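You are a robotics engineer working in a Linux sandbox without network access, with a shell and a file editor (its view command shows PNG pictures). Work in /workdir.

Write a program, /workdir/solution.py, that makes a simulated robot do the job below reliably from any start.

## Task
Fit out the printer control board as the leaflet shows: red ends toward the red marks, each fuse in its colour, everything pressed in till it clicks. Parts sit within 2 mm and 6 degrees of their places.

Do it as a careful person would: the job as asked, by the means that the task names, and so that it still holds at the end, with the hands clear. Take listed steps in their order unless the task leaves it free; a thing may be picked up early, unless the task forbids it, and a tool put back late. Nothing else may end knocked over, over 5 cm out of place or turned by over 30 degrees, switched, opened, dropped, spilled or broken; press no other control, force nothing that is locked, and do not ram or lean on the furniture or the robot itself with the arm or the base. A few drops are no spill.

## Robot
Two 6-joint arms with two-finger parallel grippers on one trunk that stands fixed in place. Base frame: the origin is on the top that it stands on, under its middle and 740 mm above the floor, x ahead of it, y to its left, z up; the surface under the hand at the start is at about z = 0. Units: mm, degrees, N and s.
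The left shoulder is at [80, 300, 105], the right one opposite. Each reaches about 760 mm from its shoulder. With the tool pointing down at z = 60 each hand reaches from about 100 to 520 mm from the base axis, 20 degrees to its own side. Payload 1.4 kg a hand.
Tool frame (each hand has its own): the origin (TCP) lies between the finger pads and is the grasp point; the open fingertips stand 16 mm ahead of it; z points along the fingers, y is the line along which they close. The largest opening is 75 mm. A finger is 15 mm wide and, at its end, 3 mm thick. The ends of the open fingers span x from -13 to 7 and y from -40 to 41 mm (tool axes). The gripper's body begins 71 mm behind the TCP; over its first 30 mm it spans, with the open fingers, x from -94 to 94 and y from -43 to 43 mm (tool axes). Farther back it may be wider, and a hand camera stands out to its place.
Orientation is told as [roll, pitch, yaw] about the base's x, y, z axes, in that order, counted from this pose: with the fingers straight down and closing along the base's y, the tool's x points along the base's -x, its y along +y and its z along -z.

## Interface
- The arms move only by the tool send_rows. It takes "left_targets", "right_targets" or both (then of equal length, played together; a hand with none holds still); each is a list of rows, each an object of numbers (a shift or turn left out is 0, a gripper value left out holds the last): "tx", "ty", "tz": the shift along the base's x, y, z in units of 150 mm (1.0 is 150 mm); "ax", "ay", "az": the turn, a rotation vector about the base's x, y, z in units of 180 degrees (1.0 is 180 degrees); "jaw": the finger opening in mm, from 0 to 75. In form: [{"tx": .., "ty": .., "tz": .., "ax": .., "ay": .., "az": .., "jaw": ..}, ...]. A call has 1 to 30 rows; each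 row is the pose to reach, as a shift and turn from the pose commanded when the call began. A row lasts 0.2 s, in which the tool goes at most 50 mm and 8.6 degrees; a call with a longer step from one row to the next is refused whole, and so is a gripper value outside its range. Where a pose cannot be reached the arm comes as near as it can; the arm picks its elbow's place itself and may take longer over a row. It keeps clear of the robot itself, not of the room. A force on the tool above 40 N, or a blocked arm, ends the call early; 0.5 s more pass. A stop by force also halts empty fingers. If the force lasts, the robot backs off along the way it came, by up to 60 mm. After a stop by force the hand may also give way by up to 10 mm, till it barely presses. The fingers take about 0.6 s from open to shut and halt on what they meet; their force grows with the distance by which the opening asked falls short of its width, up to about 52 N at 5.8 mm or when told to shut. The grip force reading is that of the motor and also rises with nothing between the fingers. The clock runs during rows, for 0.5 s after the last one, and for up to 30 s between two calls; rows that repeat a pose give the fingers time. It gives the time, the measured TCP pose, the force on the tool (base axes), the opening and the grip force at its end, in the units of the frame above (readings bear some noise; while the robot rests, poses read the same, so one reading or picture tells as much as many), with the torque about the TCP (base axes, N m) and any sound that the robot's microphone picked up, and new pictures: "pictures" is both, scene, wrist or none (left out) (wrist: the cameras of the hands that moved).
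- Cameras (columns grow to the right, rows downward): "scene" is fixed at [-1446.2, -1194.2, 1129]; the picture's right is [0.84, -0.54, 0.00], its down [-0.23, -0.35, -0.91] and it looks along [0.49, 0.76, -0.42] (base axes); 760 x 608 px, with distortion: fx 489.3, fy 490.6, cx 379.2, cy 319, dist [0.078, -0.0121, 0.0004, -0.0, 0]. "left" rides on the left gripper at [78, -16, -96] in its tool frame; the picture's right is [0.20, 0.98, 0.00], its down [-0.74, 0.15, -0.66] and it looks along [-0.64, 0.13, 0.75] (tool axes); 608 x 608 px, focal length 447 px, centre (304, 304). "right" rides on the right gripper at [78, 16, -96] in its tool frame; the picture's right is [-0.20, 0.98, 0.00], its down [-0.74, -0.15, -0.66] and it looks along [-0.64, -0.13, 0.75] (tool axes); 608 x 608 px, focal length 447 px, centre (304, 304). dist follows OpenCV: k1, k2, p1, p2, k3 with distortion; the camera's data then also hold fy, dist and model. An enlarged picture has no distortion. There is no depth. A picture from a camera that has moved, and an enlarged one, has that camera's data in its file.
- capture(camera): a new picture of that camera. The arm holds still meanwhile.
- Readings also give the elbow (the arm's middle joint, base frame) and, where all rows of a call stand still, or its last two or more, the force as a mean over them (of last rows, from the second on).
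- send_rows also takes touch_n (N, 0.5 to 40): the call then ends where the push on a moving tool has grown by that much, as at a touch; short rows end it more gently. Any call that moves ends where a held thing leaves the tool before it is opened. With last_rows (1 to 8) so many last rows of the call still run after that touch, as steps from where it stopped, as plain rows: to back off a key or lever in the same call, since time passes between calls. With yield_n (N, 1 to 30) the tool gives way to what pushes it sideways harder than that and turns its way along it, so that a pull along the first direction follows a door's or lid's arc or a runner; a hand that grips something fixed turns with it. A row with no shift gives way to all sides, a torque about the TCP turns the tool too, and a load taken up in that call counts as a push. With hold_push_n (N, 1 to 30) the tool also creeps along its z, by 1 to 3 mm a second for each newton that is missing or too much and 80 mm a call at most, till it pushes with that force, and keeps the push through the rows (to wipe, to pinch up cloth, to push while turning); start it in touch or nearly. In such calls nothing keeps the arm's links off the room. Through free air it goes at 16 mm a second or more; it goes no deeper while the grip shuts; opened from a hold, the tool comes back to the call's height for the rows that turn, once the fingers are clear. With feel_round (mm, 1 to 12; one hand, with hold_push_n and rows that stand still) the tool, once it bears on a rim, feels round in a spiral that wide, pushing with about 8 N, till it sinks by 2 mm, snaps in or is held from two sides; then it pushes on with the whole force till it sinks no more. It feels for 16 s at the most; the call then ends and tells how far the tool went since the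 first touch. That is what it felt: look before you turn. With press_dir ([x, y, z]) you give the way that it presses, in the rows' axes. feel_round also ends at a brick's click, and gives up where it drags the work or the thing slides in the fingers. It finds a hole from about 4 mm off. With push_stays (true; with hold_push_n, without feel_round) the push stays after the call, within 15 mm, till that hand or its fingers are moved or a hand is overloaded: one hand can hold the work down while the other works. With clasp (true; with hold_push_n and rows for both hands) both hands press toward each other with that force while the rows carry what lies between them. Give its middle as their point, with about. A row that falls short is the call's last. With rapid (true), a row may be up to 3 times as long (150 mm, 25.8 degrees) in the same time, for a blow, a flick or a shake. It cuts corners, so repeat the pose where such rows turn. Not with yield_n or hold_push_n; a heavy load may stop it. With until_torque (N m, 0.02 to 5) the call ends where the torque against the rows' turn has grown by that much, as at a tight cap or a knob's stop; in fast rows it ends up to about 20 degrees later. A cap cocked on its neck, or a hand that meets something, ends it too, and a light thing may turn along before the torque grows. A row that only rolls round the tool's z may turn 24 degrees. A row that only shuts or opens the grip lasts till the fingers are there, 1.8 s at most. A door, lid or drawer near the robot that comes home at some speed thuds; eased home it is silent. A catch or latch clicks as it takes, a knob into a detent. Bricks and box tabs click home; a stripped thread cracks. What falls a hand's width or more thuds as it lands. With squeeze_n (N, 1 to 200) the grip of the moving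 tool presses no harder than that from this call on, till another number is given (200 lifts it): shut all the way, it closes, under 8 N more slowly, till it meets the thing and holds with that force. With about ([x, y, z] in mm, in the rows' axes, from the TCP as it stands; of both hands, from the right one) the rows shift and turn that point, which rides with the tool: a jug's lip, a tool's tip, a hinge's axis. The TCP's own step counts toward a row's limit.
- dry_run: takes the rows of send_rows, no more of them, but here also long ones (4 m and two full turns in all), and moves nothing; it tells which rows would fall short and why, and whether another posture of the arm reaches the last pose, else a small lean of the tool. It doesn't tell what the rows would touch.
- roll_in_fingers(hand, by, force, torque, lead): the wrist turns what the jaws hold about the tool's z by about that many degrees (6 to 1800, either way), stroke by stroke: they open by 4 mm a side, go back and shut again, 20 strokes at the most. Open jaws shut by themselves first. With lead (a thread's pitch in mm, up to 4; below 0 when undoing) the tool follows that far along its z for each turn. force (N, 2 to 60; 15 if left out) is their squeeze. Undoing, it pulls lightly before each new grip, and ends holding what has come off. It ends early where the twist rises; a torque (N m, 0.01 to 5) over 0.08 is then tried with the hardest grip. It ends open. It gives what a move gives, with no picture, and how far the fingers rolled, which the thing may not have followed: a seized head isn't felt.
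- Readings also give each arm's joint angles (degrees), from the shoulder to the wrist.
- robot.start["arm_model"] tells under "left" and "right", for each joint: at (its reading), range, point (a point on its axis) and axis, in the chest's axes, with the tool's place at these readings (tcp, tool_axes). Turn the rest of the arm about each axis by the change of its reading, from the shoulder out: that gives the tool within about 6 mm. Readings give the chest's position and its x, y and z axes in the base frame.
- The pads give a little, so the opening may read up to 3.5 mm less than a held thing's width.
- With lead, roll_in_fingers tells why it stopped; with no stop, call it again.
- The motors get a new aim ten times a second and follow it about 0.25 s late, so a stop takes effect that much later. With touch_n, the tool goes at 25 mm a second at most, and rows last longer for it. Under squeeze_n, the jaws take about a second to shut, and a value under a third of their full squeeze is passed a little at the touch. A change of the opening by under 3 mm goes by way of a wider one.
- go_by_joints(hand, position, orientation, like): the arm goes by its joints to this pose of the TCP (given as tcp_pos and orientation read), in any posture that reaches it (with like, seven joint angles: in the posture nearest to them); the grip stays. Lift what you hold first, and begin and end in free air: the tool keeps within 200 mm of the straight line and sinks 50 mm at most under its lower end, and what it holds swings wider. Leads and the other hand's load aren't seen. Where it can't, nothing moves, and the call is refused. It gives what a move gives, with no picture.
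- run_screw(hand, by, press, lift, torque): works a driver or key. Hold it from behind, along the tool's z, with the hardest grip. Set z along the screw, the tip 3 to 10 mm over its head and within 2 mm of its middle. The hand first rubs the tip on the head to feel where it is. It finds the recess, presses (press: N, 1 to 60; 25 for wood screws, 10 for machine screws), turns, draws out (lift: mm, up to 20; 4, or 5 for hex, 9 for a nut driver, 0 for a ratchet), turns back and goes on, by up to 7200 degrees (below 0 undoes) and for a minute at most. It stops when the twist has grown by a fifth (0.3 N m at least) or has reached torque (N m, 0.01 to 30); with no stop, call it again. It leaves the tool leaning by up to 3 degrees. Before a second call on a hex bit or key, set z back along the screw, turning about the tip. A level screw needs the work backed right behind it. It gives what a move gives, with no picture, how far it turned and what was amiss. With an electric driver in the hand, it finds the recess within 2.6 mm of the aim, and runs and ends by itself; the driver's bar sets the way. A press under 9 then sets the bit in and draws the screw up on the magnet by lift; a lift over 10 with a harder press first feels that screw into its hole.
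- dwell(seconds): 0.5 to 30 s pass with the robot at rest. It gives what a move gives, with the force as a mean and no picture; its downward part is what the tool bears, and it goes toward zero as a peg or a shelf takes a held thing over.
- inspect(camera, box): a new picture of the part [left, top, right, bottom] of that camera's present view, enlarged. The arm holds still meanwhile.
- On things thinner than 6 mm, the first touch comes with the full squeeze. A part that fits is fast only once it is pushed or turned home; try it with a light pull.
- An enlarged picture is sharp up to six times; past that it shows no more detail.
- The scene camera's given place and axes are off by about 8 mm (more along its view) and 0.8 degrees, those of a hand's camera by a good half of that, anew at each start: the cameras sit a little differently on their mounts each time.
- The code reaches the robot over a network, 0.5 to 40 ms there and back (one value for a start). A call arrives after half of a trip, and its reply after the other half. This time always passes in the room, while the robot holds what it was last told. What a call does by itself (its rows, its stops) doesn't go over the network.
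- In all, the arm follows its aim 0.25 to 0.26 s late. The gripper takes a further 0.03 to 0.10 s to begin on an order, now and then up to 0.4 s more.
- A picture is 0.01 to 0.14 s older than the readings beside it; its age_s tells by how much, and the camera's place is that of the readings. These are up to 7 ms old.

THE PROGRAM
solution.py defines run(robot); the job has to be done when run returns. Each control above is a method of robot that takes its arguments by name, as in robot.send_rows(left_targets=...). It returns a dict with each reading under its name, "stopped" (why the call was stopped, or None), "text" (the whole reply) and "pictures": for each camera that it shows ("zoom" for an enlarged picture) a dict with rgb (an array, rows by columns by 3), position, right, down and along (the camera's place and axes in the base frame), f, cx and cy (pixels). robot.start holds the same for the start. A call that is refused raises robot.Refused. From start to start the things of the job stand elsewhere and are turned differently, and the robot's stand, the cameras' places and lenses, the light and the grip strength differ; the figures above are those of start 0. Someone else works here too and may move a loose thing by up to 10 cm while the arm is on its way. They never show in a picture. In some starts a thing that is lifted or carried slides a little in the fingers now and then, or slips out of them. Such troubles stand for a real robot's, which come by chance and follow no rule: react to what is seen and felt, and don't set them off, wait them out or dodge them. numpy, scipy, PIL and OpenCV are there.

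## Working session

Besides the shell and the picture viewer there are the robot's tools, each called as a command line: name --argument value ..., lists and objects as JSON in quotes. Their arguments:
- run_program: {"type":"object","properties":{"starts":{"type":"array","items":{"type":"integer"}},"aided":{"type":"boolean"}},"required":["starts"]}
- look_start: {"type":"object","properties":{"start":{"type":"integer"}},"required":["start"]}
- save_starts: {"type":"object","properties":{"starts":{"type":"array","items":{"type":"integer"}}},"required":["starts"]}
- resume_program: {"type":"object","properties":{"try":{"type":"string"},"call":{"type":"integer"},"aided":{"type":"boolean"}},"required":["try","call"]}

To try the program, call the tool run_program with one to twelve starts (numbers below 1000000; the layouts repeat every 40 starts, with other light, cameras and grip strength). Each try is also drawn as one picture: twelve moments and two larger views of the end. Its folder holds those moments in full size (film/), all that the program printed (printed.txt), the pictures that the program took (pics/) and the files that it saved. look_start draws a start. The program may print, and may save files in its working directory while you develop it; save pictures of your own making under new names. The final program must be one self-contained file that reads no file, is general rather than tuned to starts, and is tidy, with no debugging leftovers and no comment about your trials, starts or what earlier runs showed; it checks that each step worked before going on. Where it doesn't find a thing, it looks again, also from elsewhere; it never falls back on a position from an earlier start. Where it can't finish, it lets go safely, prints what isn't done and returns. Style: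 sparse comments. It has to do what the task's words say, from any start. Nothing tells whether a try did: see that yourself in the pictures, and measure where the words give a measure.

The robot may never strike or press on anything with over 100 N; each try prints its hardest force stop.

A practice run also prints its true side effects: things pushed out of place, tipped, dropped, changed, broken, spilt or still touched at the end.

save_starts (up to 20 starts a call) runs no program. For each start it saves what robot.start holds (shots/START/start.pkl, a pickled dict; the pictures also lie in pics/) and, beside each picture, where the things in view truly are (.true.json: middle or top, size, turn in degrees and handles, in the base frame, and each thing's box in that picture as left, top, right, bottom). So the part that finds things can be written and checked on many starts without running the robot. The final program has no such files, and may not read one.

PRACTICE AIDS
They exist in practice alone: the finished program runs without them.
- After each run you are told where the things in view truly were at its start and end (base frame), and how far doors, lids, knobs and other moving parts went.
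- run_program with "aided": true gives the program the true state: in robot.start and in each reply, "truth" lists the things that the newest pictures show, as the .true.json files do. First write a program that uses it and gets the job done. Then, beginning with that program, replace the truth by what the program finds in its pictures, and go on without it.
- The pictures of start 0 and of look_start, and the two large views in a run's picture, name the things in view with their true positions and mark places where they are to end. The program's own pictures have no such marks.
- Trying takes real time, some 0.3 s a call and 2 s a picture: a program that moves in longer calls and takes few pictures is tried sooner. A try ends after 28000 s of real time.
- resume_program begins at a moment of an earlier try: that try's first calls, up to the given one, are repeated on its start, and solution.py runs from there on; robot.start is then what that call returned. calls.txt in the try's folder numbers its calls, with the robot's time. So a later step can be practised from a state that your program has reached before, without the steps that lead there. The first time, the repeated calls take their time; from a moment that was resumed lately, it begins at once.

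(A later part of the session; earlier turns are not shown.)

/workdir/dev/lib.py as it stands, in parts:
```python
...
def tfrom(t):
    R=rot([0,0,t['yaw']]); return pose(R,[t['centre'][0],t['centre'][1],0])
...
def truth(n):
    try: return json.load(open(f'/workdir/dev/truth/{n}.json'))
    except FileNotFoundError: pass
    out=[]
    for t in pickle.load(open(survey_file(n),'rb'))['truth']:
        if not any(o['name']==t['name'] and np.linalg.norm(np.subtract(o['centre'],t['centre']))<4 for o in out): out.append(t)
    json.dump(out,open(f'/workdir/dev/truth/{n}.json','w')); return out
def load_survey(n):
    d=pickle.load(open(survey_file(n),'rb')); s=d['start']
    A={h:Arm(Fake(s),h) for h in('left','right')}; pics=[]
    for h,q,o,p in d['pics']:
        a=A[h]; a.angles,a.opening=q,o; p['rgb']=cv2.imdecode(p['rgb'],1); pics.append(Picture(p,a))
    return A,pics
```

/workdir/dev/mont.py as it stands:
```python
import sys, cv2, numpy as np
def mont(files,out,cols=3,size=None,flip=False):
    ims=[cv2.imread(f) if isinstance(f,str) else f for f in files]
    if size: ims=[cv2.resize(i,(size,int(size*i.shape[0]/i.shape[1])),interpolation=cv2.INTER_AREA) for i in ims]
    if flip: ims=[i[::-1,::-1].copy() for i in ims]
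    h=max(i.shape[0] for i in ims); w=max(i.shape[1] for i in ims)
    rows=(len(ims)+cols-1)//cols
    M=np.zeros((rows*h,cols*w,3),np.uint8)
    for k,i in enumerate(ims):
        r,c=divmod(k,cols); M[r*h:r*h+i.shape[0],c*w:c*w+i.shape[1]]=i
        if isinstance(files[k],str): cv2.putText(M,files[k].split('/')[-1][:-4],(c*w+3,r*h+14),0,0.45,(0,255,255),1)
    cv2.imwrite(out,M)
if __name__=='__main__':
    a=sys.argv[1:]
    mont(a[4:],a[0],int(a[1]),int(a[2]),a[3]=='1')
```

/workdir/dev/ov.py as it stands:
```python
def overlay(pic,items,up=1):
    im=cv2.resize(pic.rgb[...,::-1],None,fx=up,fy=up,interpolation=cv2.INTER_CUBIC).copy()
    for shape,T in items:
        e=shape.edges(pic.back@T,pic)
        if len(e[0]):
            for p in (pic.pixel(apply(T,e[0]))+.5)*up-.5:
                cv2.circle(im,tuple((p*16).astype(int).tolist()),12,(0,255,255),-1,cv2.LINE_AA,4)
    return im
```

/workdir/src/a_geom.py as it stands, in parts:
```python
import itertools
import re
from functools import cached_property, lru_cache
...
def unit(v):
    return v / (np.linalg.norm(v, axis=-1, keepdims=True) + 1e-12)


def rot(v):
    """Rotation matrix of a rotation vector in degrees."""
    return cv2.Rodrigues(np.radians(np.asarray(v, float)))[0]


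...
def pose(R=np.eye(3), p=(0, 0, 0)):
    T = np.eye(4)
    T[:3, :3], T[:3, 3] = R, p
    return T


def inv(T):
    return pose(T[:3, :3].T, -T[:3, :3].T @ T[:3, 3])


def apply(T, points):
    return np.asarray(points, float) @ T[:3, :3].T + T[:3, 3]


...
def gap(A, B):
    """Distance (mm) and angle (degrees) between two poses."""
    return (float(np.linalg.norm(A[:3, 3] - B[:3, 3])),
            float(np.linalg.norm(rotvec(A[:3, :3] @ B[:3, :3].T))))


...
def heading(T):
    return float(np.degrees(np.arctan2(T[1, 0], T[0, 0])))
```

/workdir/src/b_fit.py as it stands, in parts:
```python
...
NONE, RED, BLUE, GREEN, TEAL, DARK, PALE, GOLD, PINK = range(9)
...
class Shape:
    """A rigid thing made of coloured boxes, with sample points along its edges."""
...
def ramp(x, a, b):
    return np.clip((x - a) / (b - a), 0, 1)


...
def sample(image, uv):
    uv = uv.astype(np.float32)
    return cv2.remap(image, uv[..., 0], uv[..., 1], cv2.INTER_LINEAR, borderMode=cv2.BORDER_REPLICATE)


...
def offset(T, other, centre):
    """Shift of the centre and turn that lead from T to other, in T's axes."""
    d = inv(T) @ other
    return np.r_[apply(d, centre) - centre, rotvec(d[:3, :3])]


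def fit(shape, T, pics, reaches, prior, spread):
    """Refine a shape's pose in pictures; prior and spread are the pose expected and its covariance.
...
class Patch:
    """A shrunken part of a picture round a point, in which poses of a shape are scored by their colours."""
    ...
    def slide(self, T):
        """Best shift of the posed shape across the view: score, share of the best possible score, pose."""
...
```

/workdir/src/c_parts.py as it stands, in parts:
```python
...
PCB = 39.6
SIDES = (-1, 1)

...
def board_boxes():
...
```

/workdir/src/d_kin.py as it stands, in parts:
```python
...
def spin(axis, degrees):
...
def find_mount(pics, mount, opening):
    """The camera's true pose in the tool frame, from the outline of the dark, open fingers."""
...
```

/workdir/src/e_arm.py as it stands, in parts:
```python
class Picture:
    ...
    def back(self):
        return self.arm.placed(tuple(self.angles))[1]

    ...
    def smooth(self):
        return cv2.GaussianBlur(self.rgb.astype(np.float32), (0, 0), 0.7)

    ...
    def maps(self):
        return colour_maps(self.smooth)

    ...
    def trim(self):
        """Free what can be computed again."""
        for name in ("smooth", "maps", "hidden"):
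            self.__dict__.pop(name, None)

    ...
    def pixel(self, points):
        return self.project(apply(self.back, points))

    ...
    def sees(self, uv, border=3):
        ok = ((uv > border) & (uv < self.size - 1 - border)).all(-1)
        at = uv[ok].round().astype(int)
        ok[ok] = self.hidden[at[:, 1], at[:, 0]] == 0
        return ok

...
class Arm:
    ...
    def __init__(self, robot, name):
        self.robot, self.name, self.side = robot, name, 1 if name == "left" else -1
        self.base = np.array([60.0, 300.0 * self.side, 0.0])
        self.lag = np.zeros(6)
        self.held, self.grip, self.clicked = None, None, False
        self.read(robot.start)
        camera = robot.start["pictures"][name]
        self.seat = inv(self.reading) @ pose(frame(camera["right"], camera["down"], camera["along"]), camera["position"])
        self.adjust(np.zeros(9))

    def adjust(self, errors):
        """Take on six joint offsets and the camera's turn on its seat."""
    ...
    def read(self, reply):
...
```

```bash
cd /workdir && cat > src/f_find.py <<'E'


# ---------------------------------------------------------------- finding things in pictures

Sight = namedtuple("Sight", "T spread found")
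BOARD = Shape(board_boxes(), 1.5)
FACES = [-Z, X, -X, Y, -Y, Z]
SLANTS = [unit(np.array(d, float)) for d in itertools.product((-1, 0, 1), repeat=3) if np.abs(d).sum() > 1]


def doubt(T, shift, turn, axes=np.eye(3)):
    """Covariance, in a thing's own axes, of shifts and turns along other axes."""
    R = np.kron(np.eye(2), axes.T @ T[:3, :3])
    return R.T @ np.diag(np.r_[shift * np.ones(3), turn * np.ones(3)] ** 2) @ R


def blobs(pic, mask, height):
    """The connected patches of a mask: pixels, area in square mm, and place at a height."""
    count, labels, stats, middles = cv2.connectedComponentsWithStats(mask.astype(np.uint8))
    for k in range(1, count):
        if stats[k, cv2.CC_STAT_AREA] >= 12:
            point = pic.point(middles[k], height)
            depth = apply(pic.back, point)[2]
            if depth < 750:
                yield labels == k, stats[k, cv2.CC_STAT_AREA] * (depth / pic.f) ** 2, point


def coloured(pic, *colours):
    return (pic.maps[list(colours)].max(0) > 128) & (pic.hidden == 0)


def best_fits(shape, pic, patch, poses, count, reaches, shift, turn):
    """Score poses by colour, refine the best few that differ, and give them with their merits."""
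    chosen, results = [], []
    for _, _, T in sorted(map(patch.slide, poses), key=lambda t: -t[0]):
        if len(chosen) < count and all(gap(T, other)[1] > 35 for other in chosen):
            chosen.append(T)
            sight = Sight(*fit(shape, T, [pic], reaches, T, doubt(T, shift, turn)))
            score, share, _ = patch.slide(sight.T)
            results.append((max(score, 0) * sight.found, share, sight))
    return results


def spot_board(pics, slack=1.0):
    """The board in the picture that shows it best, or None."""
    best = None
    for pic in pics:
        for _, area, point in blobs(pic, coloured(pic, GREEN), PCB):
            if area > 4500:
                poses = [pose(rot(yaw * Z), point * [1, 1, 0]) for yaw in range(0, 360, 8)]
                for merit, share, sight in best_fits(BOARD, pic, Patch(pic, BOARD, point, 70), poses, 2,
                                                     (9, 6, 4, 3, 2, 1.5, 1.2), (30, 30, 3 * slack), (slack, slack, 10)):
                    if sight.found > 0.5 and share > 0.3 and (best is None or merit > best[0]):
                        best = merit, sight.T
        pic.trim()
    return best and best[1]


def level(T, z=0.0):
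    return pose(rot(heading(T) * Z), [T[0, 3], T[1, 3], z])


def calibrate(arms, views, board):
    """Set the joint offsets and camera turns with which all views show one level board.

    A view is a picture, the board's pose in its camera, and that pose's covariance. Gives the
    board's pose and how far (mm) each view is left from it."""
    size = np.tile([1.2, 0.8, 0.8, 2.0, 1.5, 2.2, 0.35, 0.35, 0.35], 2)
    floor = np.diag(np.square([0.5, 0.5, 0.5, 0.12, 0.12, 0.12]))
    weights = [np.linalg.cholesky(np.linalg.inv(spread + floor)).T for _, _, spread in views]

    def misses(x):
        for arm, errors in zip(arms, x[:18].reshape(2, 9)):
            arm.adjust(errors.copy())
        T = pose(rot(x[20] * Z), [x[18], x[19], 0])
        return T, [offset(T, pic.T @ seen, BOARD.centre) for pic, seen, _ in views]

    def misfit(x):
        return np.concatenate([x[:18] / size] + [w @ m for w, m in zip(weights, misses(x)[1])])

    x = np.r_[arms[0].errors, arms[1].errors, board[:2, 3], heading(board)]
    x = least_squares(misfit, least_squares(misfit, x, loss="soft_l1").x, loss="cauchy", f_scale=3).x
    T, left = misses(x)
    return T, np.linalg.norm(np.array(left)[:, :3], axis=1)
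E
sed -i 's/^import re$/import re\nfrom collections import namedtuple/' src/a_geom.py
cd dev && cat > t_board.py <<'E'
from lib import *
for n in map(int,sys.argv[1:]):
    A,pics=load_survey(n); t0=time.time(); inl=[]
    for a in A.values():
        a.seat,k=find_mount([p for p in pics if p.arm is a],a.seat,a.opening); a.adjust(a.errors); inl.append(k)
    t1=time.time(); B=spot_board(pics,4); t2=time.time()
    Bt=tfrom([t for t in truth(n) if t['name']=='control board'][0])
    if B is None: print(n,'NONE'); continue
    e0=offset(Bt,B,BOARD.centre)
    views=[]
    for p in pics:
        T=spot_board([p],4)
        if T is not None:
            T,S,f=fit(BOARD,T,[p],(1.5,1),T,doubt(T,20,10)); views.append((p,p.back@T,S)); p.trim()
    B,left=calibrate(list(A.values()),views,B)
    print(n,inl,'%.1f %.1f'%(t1-t0,t2-t1),e0,[sum(v[0].arm is a for v in views) for a in A.values()],offset(Bt,B,BOARD.centre)[[0,1,5]],left.max().round(1))
    pickle.dump({h:(a.seat,a.errors) for h,a in A.items()}|{'B':B},open(f'truth/cal{n}.pkl','wb'))
E
export OMP_NUM_THREADS=1; (python t_board.py $(seq 0 19) > /tmp/a.txt 2>&1 & python t_board.py $(seq 20 39) > /tmp/b.txt 2>&1; wait); cat /tmp/a.txt /tmp/b.txt
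```

```text
0 [297, 293] 0.7 4.0 [-1.02 -4.69 -0.86 -0.19 -0.58 -1.18] [4, 1] [ 4.51 -5.62 -0.23] 0.8
1 [286, 278] 0.5 1.1 [  3.15  -2.87 -15.04  -2.01   3.18   2.  ] [1, 0] [17.54  4.51  1.23] 0.2
2 [246, 285] 0.7 6.3 [-12.65  -5.93  -4.52  -0.2    6.45   1.65] [2, 3] [12.34 -2.87 -0.35] 41.3
3 [294, 271] 0.7 6.0 [-0.52  8.86  8.63  1.21  1.49 -1.52] [2, 2] [-7.84  0.08  0.91] 2.3
4 [281, 291] 0.7 2.8 [ 0.42 -4.36  3.51 -1.36  0.95  1.08] [2, 1] [2.56 2.6  0.4 ] 0.8
5 [254, 253] 0.7 6.5 [-1.87 -5.9  -3.34 -1.65  2.02  0.21] [3, 4] [10.05  2.63 -0.14] 82.6
6 [242, 278] 0.7 3.3 [ 2.46  6.44  1.09  1.01 -1.34 -1.61] [2, 0] [-9.69  1.92  0.42] 0.6
7 [211, 246] 0.8 4.6 [  8.37 -28.81 -17.33  -2.29  -0.12  -4.98] [1, 0] [ 11.63 -14.38  -4.89] 0.5
8 [268, 271] 0.7 6.9 [ 7.29  6.91  3.66  2.48 -2.26 -0.86] [3, 1] [-1.36 -6.48 -0.  ] 2.0
9 [268, 274] 0.6 7.5 [ 4.07 -6.74 -5.73 -3.37 -1.17 -3.17] [4, 3] [ 1.81 -1.71  0.29] 1.3
10 [259, 261] 0.7 3.9 [-3.26  7.18 -3.18  2.77  0.33 -1.2 ] [2, 1] [-3.49 -4.13  0.8 ] 0.6
11 [260, 221] 0.8 2.3 [11.42  0.51 13.1  -1.62 -3.    0.26] [1, 1] [-2.3   2.2  -1.06] 0.1
12 [310, 236] 0.7 5.4 [ 1.75  0.88 -2.14  0.54 -1.04  0.33] [2, 2] [-2.57 -0.12 -0.57] 0.3
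13 [210, 280] 0.8 6.7 [ 2.77 -0.24 -4.73  0.19 -1.56  0.94] [4, 2] [-5.42 -0.65  0.41] 1.5
14 [214, 244] 0.6 6.2 [-4.89 -0.55 -4.46  0.99  3.29  0.67] [4, 4] [ 8.66 -0.73 -0.01] 2.6
15 [259, 294] 0.7 4.2 [-2.14  9.25  0.02  2.89 -0.57  1.27] [4, 0] [ -2.42 -18.71   0.39] 2.0
16 [268, 293] 0.8 4.7 [ 3.29 -4.01 -5.59 -1.32 -0.03 -1.41] [3, 1] [ 6.21  6.02 -0.46] 1.4
17 [281, 236] 0.8 6.6 [ 3.13  4.74 -1.42  2.68 -1.15 -2.43] [1, 4] [-4.26 -3.14 -1.13] 2.3
18 [278, 275] 0.6 6.4 [-18.64  10.38  13.3    3.72   4.82   0.19] [4, 3] [14.72 -2.35 -2.48] 1.2
19 [302, 241] 0.7 6.8 [ 0.69  7.62 -6.03  1.25 -0.58 -1.73] [3, 3] [-0.38 -3.88 -0.59] 1.2
20 [254, 228] 0.7 3.9 [-1.6   8.29  4.02  1.12  1.08 -2.21] [2, 1] [-3.71  1.6  -0.72] 0.6
21 [280, 283] 0.7 4.0 [-8.81 -5.73  4.89 -1.28  3.39  0.52] [4, 1] [ 9.9  -2.03  1.15] 1.6
22 [293, 251] 0.7 3.8 [ 7.63  5.49  3.3   1.42 -1.96 -1.81] [3, 0] [-1.3  -0.17 -0.35] 0.5
23 [228, 244] 0.7 5.9 [ -8.4   -0.34 -14.95   3.19   3.41  -2.8 ] [4, 4] [ 5.27 -3.13 -0.25] 2.7
24 [284, 266] 0.7 3.5 [ 3.9   6.34  4.63  1.25 -3.33  1.59] [2, 1] [-2.56  1.34 -0.79] 0.6
25 [281, 284] 0.7 5.5 [-3.16 -0.62 -0.46  0.09  0.09 -0.85] [4, 3] [ 1.43  1.98 -1.14] 3.4
26 [226, 267] 0.7 6.4 [12.36 -5.14 -0.75 -0.63 -0.93 -2.37] [4, 4] [10.02  9.58 -1.44] 2.5
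27 [194, 260] 0.7 5.0 [-0.82  4.89  3.77  1.88  0.01 -0.35] [3, 1] [-0.83 -0.88 -0.15] 0.8
28 [245, 295] 0.7 4.4 [-5.67  0.45 -1.45 -0.4  -0.8  -1.2 ] [2, 1] [ 0.11 -2.21  0.81] 0.8
29 [264, 244] 0.8 6.7 [-5.75 14.01 18.85  3.4  -4.35  3.82] [3, 2] [ 0.96 -3.22 -0.97] 1.1
30 [285, 277] 0.6 2.0 [ 0.92 -4.66 -1.63 -1.69  0.99  0.85] [2, 1] [ 3.44 -0.19 -0.27] 0.6
31 [292, 228] 0.7 3.3 [ 6.6  10.26 15.63 -0.01 -5.37  2.32] [2, 1] [-10.2    3.76  -0.27] 0.7
32 [289, 307] 0.7 2.4 [ 1.16 -0.72 -3.93  0.45  0.22 -1.12] [3, 0] [ 7.25 -2.7   0.66] 0.4
33 [199, 283] 0.8 6.3 [ 7.38 -9.98  6.43 -4.62 -1.4   0.99] [4, 2] [ 7.77  9.72 -1.02] 66.7
34 [250, 302] 0.7 3.1 [ -7.52 -10.62   4.59  -2.24   4.18   0.52] [2, 1] [ 7.1  -0.33 -0.82] 1.3
35 [262, 265] 0.7 4.2 [-0.53  2.99 -2.62 -0.32  0.82 -1.46] [4, 1] [-4.46  2.09  0.63] 1.9
36 [254, 273] 0.6 3.4 [11.05  2.97 -1.65 -0.87 -2.89 -0.66] [3, 1] [ 6.53  4.36 -1.72] 0.9
37 [269, 281] 0.7 4.8 [ 0.02  5.6  -7.06  1.1  -0.88  0.8 ] [4, 2] [-0.87 -3.48  1.74] 2.6
38 [275, 295] 0.6 3.5 [ 1.65  1.7  -4.89  1.27  0.73  0.46] [3, 2] [0.18 0.01 0.22] 1.0
39 [274, 261] 0.7 4.0 [ 3.6  -4.4  -2.99 -2.26 -0.92  0.21] [2, 0] [-2.06  8.17  0.18] 0.2
```

```bash
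cd /workdir/dev && cat >> lib.py <<'E'
def load_cal(n):
    A,pics=load_survey(n); c=pickle.load(open(f'/workdir/dev/truth/cal{n}.pkl','rb'))
    for h,a in A.items(): a.seat=c[h][0]; a.adjust(c[h][1])
    return A,pics,c['B']
def tr(n,name): return [t for t in truth(n) if t['name']==name]
E
cat > t_leaf.py <<'E'
from lib import *
ims=[]
for n in (9,38,27):
    A,pics,B=load_cal(n); t=tr(n,'control board leaflet')[0]; L=tfrom(t)@pose(rot([0,0,90]))
    for ang in (66,):
        u,v=np.meshgrid(np.arange(230,-230,-1.),np.arange(310,-20,-1.))
        P=apply(L,np.stack([-96+v*np.cos(np.radians(ang)),u,v*np.sin(np.radians(ang))],-1))
        row=[]
        for k in (1,2,12):
            p=pics[k]; uv=p.pixel(P); im=sample(p.rgb,uv)*(p.sees(uv)&(apply(p.back,P)[...,2]>10))[...,None]; ims.append(im[...,::-1].astype(np.uint8))
mont(ims,'/tmp/m.png',3)
E
python t_leaf.py
```

```text
(no output)
```

View /tmp/m.png

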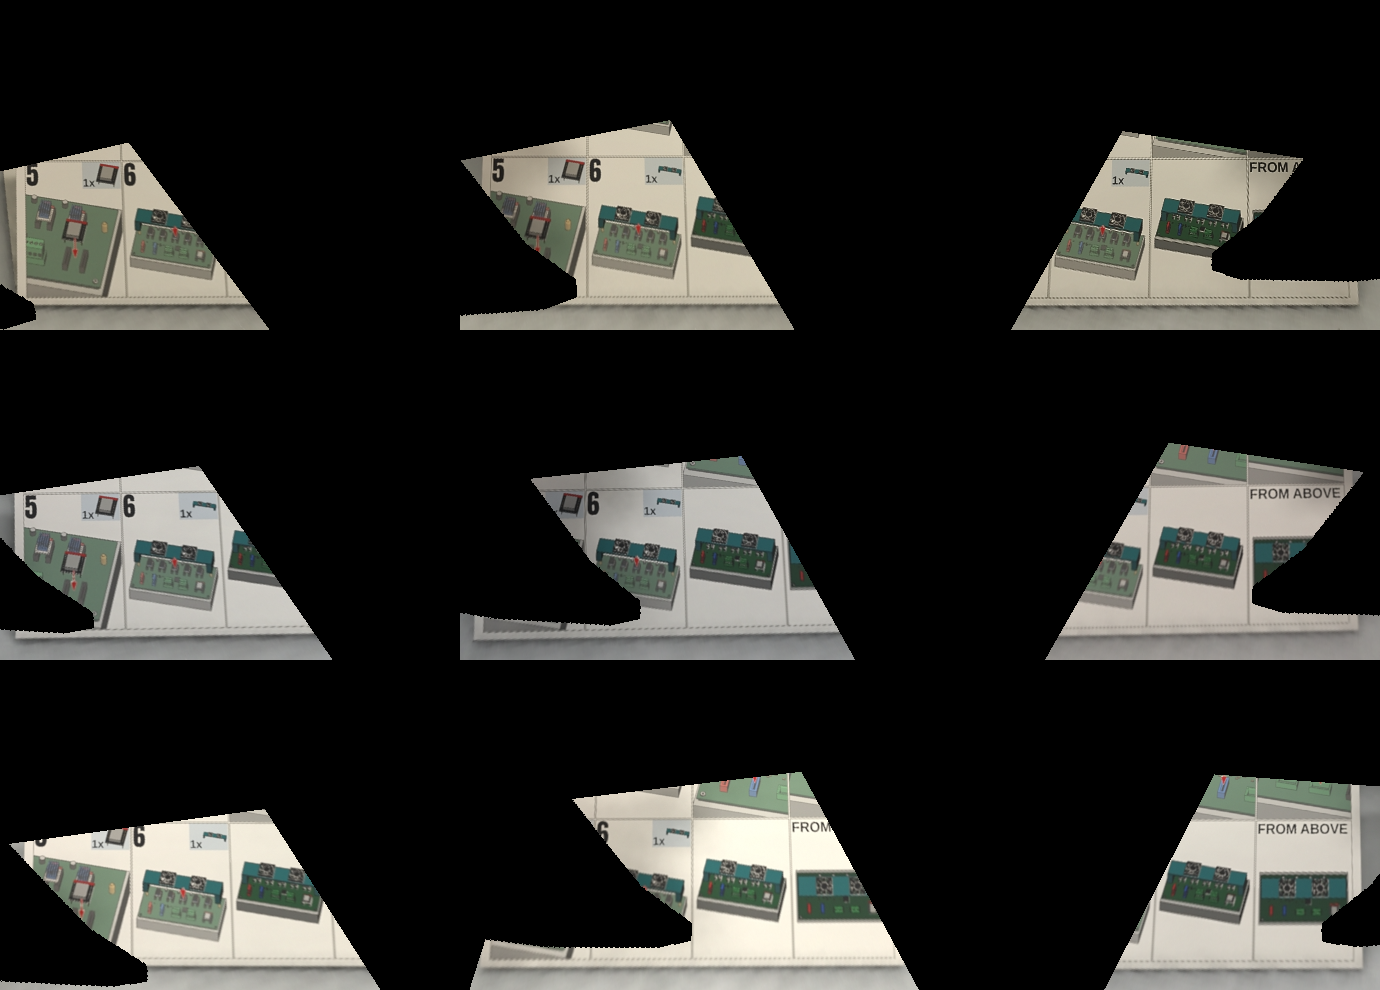

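```bash
cd /workdir && cat >> src/f_find.py <<'E'


def spot_leaflet(pics):
    """The pose of the middle of the leaflet's foot, from the lowest row of its green figures."""
    figures = [(158, 72, 32), (56, 72, 18), (-45, 86, 14), (-152, 74, 18)]
    marks = [(u + 32 * i, v + half * j, 1) for u, v, half in figures for i in (-1, 0, 1) for j in (-1, 0, 1)]
    marks += [(u + 32 * i, v + (half + 22) * j, -1) for u, v, half in figures for i in (-1, 0, 1) for j in (-1, 1)]
    marks += [(u, v, -1) for u in (216, 106, 5, -98, -210) for v in (55, 90)]
    u, v, sign = np.array(marks, float).T
    points = np.c_[v * np.cos(LEAN), u, v * np.sin(LEAN)]
    inks = []
    for pic in pics:
        r, g, _ = cv2.split(cv2.blur(pic.rgb, (7, 7)).astype(np.float32))
        ink = (ramp((g - r) / (g + r + 10), 0.02, 0.07) - 0.2) * (pic.hidden == 0)
        inks.append(cv2.copyMakeBorder(ink[1:-1, 1:-1], 1, 1, 1, 1, cv2.BORDER_CONSTANT, value=0))
    best = np.array([480.0, 0, 0])
    for span, step in (((120, 360, 12), (10, 15, 4)), ((12, 18, 4), (3, 3, 1))):
        grid = best + np.array(list(itertools.product(*(np.arange(-a, a + 1, b) for a, b in zip(span, step)))))
        placed = points @ spin(2, -grid[:, 2]) + (grid * [1, 1, 0])[:, None]
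        best = grid[sum(sample(ink, pic.pixel(placed).clip(-9, 999)) @ sign for pic, ink in zip(pics, inks)).argmax()]
    return pose(rot(best[2] * Z), best * [1, 1, 0])


def spot_trays(pics):
    """The poses of the pink trays, their long sides along y."""
    x, y = np.meshgrid(np.arange(0, 700, 2.0), np.arange(-800, 800, 2.0))
    ground, votes = np.dstack([x, y, 0 * x + 12]), 0 * x
    for pic in pics:
        uv = pic.pixel(ground).clip(-9, 999)
        votes += (sample(pic.maps[PINK], uv) - 100.0) * pic.sees(uv)
        pic.trim()
    mask = cv2.morphologyEx((votes > 0).astype(np.uint8), cv2.MORPH_OPEN, np.ones((5, 5)))
    mask = cv2.morphologyEx(mask, cv2.MORPH_CLOSE, np.ones((35, 35)))
    trays = []
    for outline in cv2.findContours(mask, cv2.RETR_EXTERNAL, cv2.CHAIN_APPROX_SIMPLE)[0]:
        if cv2.contourArea(outline) > 6000:
            (u, v), _, yaw = cv2.minAreaRect(outline)
            trays.append(pose(rot(((yaw + 45) % 90 - 45) * Z), [2 * u, 2 * v - 800, 0]))
    return trays
E
sed -i 's/^SIDES = (-1, 1)$/LEAN = np.radians(63)  # of the leaflet\nSIDES = (-1, 1)/' src/c_parts.py
cd dev && cat > t_leaf.py <<'E'
from lib import *
for n in map(int,sys.argv[1:]):
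    A,pics,B=load_cal(n); t=tr(n,'control board leaflet')[0]; Lt=tfrom(t)@pose(rot([0,0,90]),[0,-96,0])
    t0=time.time(); L=spot_leaflet(pics); t1=time.time(); T=spot_trays(pics); t2=time.time()
    out=[]
    for nm in ('driver tray','fuse tray'):
        Tt=tfrom(tr(n,nm)[0])@pose(rot([0,0,90])); k=min(T,key=lambda x:gap(x,Tt)[0]); out.append(offset(Tt,k,Z*0)[[0,1,5]].round())
        if n in(9,38,27,19):
            x,y=np.meshgrid(np.arange(-160,160,.8),np.arange(-125,125,.8)); P=apply(Tt,np.dstack([-y,-x,0*x+8])); acc=[]
            for p in pics:
                uv=p.pixel(P); ok=p.sees(uv); acc.append((ok.mean(),sample(p.rgb,uv)*ok[...,None]))
            cv2.imwrite(f'/tmp/tray_{nm[0]}{n}.png',max(acc,key=lambda a:a[0])[1][...,::-1])
    print(n,offset(Lt,L,Z*0)[[0,1,5]].round(),len(T),*out,end=' | ' if n%2==0 else '\n')
print(t1-t0,t2-t1)
E
export OMP_NUM_THREADS=1; (python t_leaf.py $(seq 0 19) > /tmp/a.txt 2>&1 & python t_leaf.py $(seq 20 39) > /tmp/b.txt 2>&1; wait); cat /tmp/a.txt /tmp/b.txt | tr -d '.' | tr -s ' '; python mont.py /tmp/m.png 4 400 0 /tmp/tray_*.png
```

```text
0 [ 1 -11 -2] 2 [ 5 -3 -0] [-6 -7 -1] | 1 [ 4 -13 -1] 2 [ 14 -13 -1] [ 2 -8 0]
2 [ -0 -107 -8] 2 [13 4 -0] [10 -1 -1] | 3 [-10 2 0] 1 [ 13 -596 -2] [2 5 2]
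4 [-2 1 1] 2 [6 7 0] [-1 -1 -0] | 5 [ 6 -12 0] 2 [15 0 -1] [ 5 -5 0]
6 [ 4 -5 2] 2 [12 5 0] [3 5 0] | 7 [ -5 -11 -0] 2 [ 4 -9 -2] [ 2 -7 -0]
8 [-11 -1 0] 2 [-12 2 1] [-5 -4 0] | 9 [-2 -5 0] 2 [-5 4 1] [-0 -1 -0]
10 [-10 4 1] 2 [-5 6 0] [-0 6 1] | 11 [-4 -8 -1] 2 [-1 1 -1] [ 1 -1 -1]
12 [-5 -5 -1] 2 [-6 3 -0] [-4 -2 0] | 13 [-12 -2 1] 2 [-12 4 1] [-5 1 0]
14 [ 7 -6 -1] 2 [5 2 1] [ 7 -3 0] | 15 [-26 3 1] 2 [-19 2 0] [-7 1 1]
16 [ 0 -13 1] 2 [ 9 -6 -1] [-3 -7 -1] | 17 [ -6 -16 0] 1 [ -4 -597 0] [-4 -7 0]
18 [-10 -30 -3] 2 [ 9 -15 -3] [-19 -18 -3] | 19 [ 2 -7 -0] 2 [3 1 0] [-1 -3 -1]
1049415111541748 1103407621383667
20 [ -2 -10 -1] 1 [ 6 -0 -1] [ 10 599 -3] | 21 [-18 4 2] 2 [-17 7 1] [-6 1 1]
22 [-7 -4 0] 2 [-2 0 -0] [0 4 0] | 23 [-11 -7 1] 2 [-6 -2 -0] [-10 -5 -2]
24 [ -3 -12 0] 2 [ 7 -1 -1] [-5 -8 -1] | 25 [ -5 -13 0] 2 [-1 -3 1] [-6 -5 -1]
26 [ 1 -20 -1] 2 [11 -7 -2] [ -2 -11 -2] | 27 [-6 -9 1] 2 [1 2 0] [-2 -2 0]
28 [-4 -5 0] 2 [ 3 2 -1] [ 0 -1 0] | Traceback (most recent call last):
 File "/workdir/dev/t_leafpy", line 7, in <module>
 Tt=tfrom(tr(n,nm)[0])@pose(rot([0,0,90])); k=min(T,key=lambda x:gap(x,Tt)[0]); outappend(offset(Tt,k,Z*0)[[0,1,5]]round())
 ~~~^^^^^^^^^^^^^^^^^^^^^^^^^^^^^
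ValueError: min() iterable argument is empty
```

View /tmp/m.png

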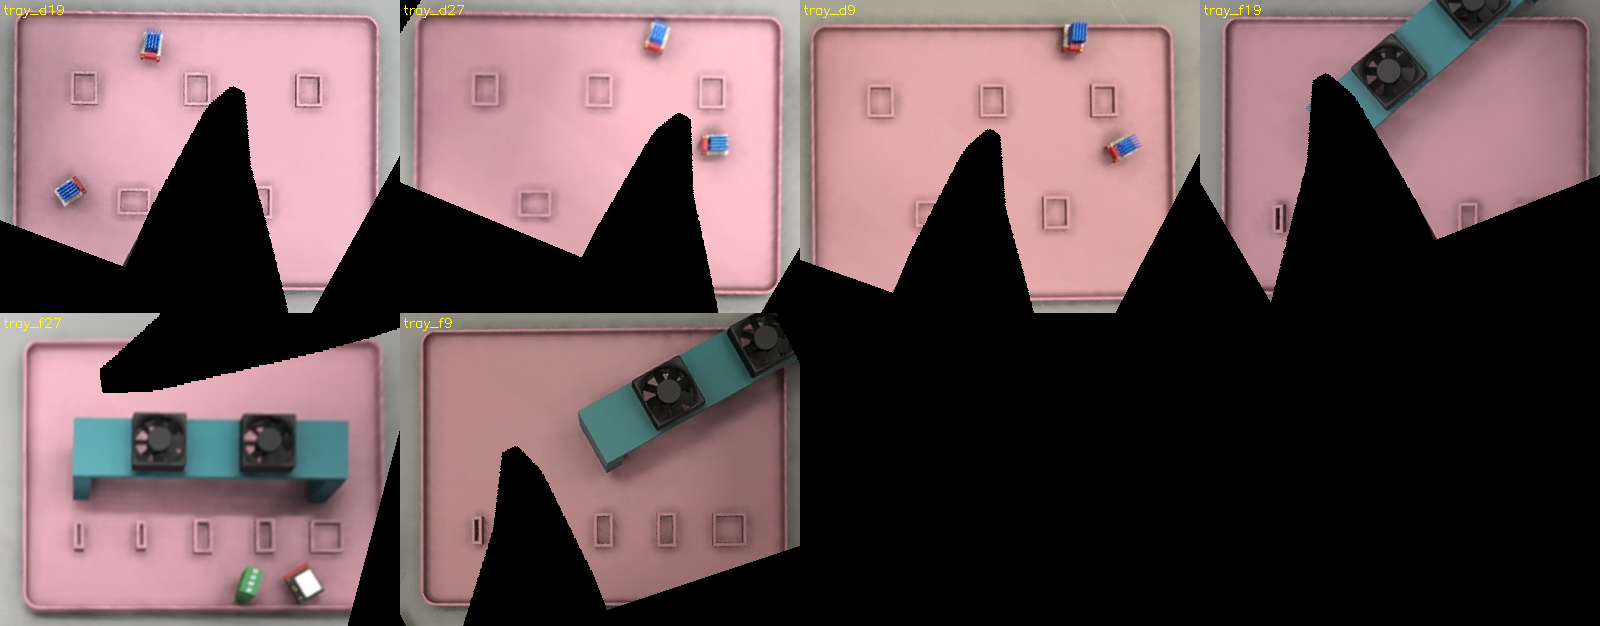

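```bash
cd /workdir && python - <<'E'
import re
s=open('src/e_arm.py').read()
s=s.replace("return cv2.GaussianBlur(self.rgb.astype(np.float32), (0, 0), 0.7)","return cv2.GaussianBlur(self.rgb * self.arm.balance, (0, 0), 0.7)")
s=s.replace("        self.lag = np.zeros(6)\n        self.held","        self.lag, self.balance = np.zeros(6), np.ones(3, np.float32)\n        self.held")
open('src/e_arm.py','w').write(s)
s=open('src/f_find.py').read()
s=s.replace("cv2.split(cv2.blur(pic.rgb, (7, 7)).astype(np.float32))","cv2.split(cv2.blur(pic.rgb, (7, 7)) * pic.arm.balance)")
s=s.replace('''def blobs(''','''def white_balance(pics):
    """The gains that make the commonest colour, the mat's, grey."""
    rgb = np.vstack([pic.rgb[:400:6, ::6].reshape(-1, 3) for pic in pics]).astype(np.float32)
    logs = np.log(rgb[(rgb.min(1) > 70) & (rgb.max(1) < 245)])
    logs -= logs.mean(1, keepdims=True)
    cast = np.zeros(3, np.float32)
    for width in (0.25, 0.15, 0.1, 0.06):
        cast = np.median(logs[np.linalg.norm(logs - cast, axis=1) < width], 0)
    return np.exp(-cast)


def blobs(''')
s=s.replace("figures = [(158, 72, 32), (56, 72, 18), (-45, 86, 14), (-152, 74, 18)]","figures = [(153, 72, 32), (51, 72, 18), (-50, 86, 14), (-155, 74, 18)]").replace("(216, 106, 5, -98, -210)","(212, 101, 0, -103, -212)")
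open('src/f_find.py','w').write(s)
E
cd dev; sed -i 's/^    return A,pics$/    for a in A.values(): a.balance=white_balance([p for p in pics if p.arm is a])\n    return A,pics/' lib.py
cat > t_col.py <<'E'
from lib import *
H={k:[] for k in('tray','red fuse','blue fuse','terminal block','fan bridge','stepper driver')}
for n in range(0,40):
    A,pics,B=load_cal(n)
    for a in A.values():
        acc={k:[] for k in H}
        for p in [p for p in pics if p.arm is a][:7]:
            hsv=cv2.cvtColor(p.smooth/255,cv2.COLOR_RGB2HSV)
            for t in truth(n):
                k='tray' if t['name'] in('fuse tray','driver tray') else t['name']
                if k not in H: continue
                uv=p.pixel(np.array([t['centre']],float))
                if not p.sees(uv,45)[0] or apply(p.back,t['centre'])[2]<50: continue
                u,v=uv[0].astype(int); w=hsv[v-40:v+40,u-40:u+40].reshape(-1,3); h=w[:,0]
                c={'tray':345,'red fuse':2,'blue fuse':225,'terminal block':132,'fan bridge':187,'stepper driver':220}[k]; d=(h-c+180)%360-180
                m=(np.abs(d)<35)&(w[:,1]>(.5 if k=='red fuse' else .1 if k=='tray' else .25))&(w[:,2]>.2)
                if m.sum()>60: acc[k].append([np.median(d[m])+c,np.median(w[m,1]),np.median(w[m,2])])
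            p.trim()
        for k in H:
            if acc[k]: H[k].append(np.median(acc[k],0))
for k in H: print(k,np.percentile(H[k],[0,10,50,90,100],axis=0).T.round(2).tolist())
E
python t_col.py
```

```text
tray [[341.53, 342.66, 343.55, 345.33, 346.29], [0.21, 0.24, 0.25, 0.26, 0.28], [0.41, 0.59, 0.68, 0.8, 0.92]]
red fuse [[-1.8, 0.67, 1.37, 2.2, 2.72], [0.51, 0.6, 0.67, 0.74, 0.77], [0.32, 0.6, 0.74, 0.85, 0.93]]
blue fuse [[220.71, 221.32, 222.59, 224.03, 227.5], [0.41, 0.52, 0.61, 0.67, 0.7], [0.45, 0.62, 0.71, 0.84, 0.93]]
terminal block [[132.97, 134.0, 135.44, 136.41, 137.79], [0.38, 0.4, 0.43, 0.47, 0.52], [0.39, 0.5, 0.6, 0.68, 0.75]]
fan bridge [[187.13, 188.02, 188.66, 189.49, 190.03], [0.34, 0.41, 0.46, 0.49, 0.56], [0.37, 0.41, 0.51, 0.58, 0.73]]
stepper driver [[217.88, 220.04, 221.45, 222.77, 226.63], [0.6, 0.64, 0.68, 0.7, 0.72], [0.38, 0.46, 0.58, 0.66, 0.73]]
```

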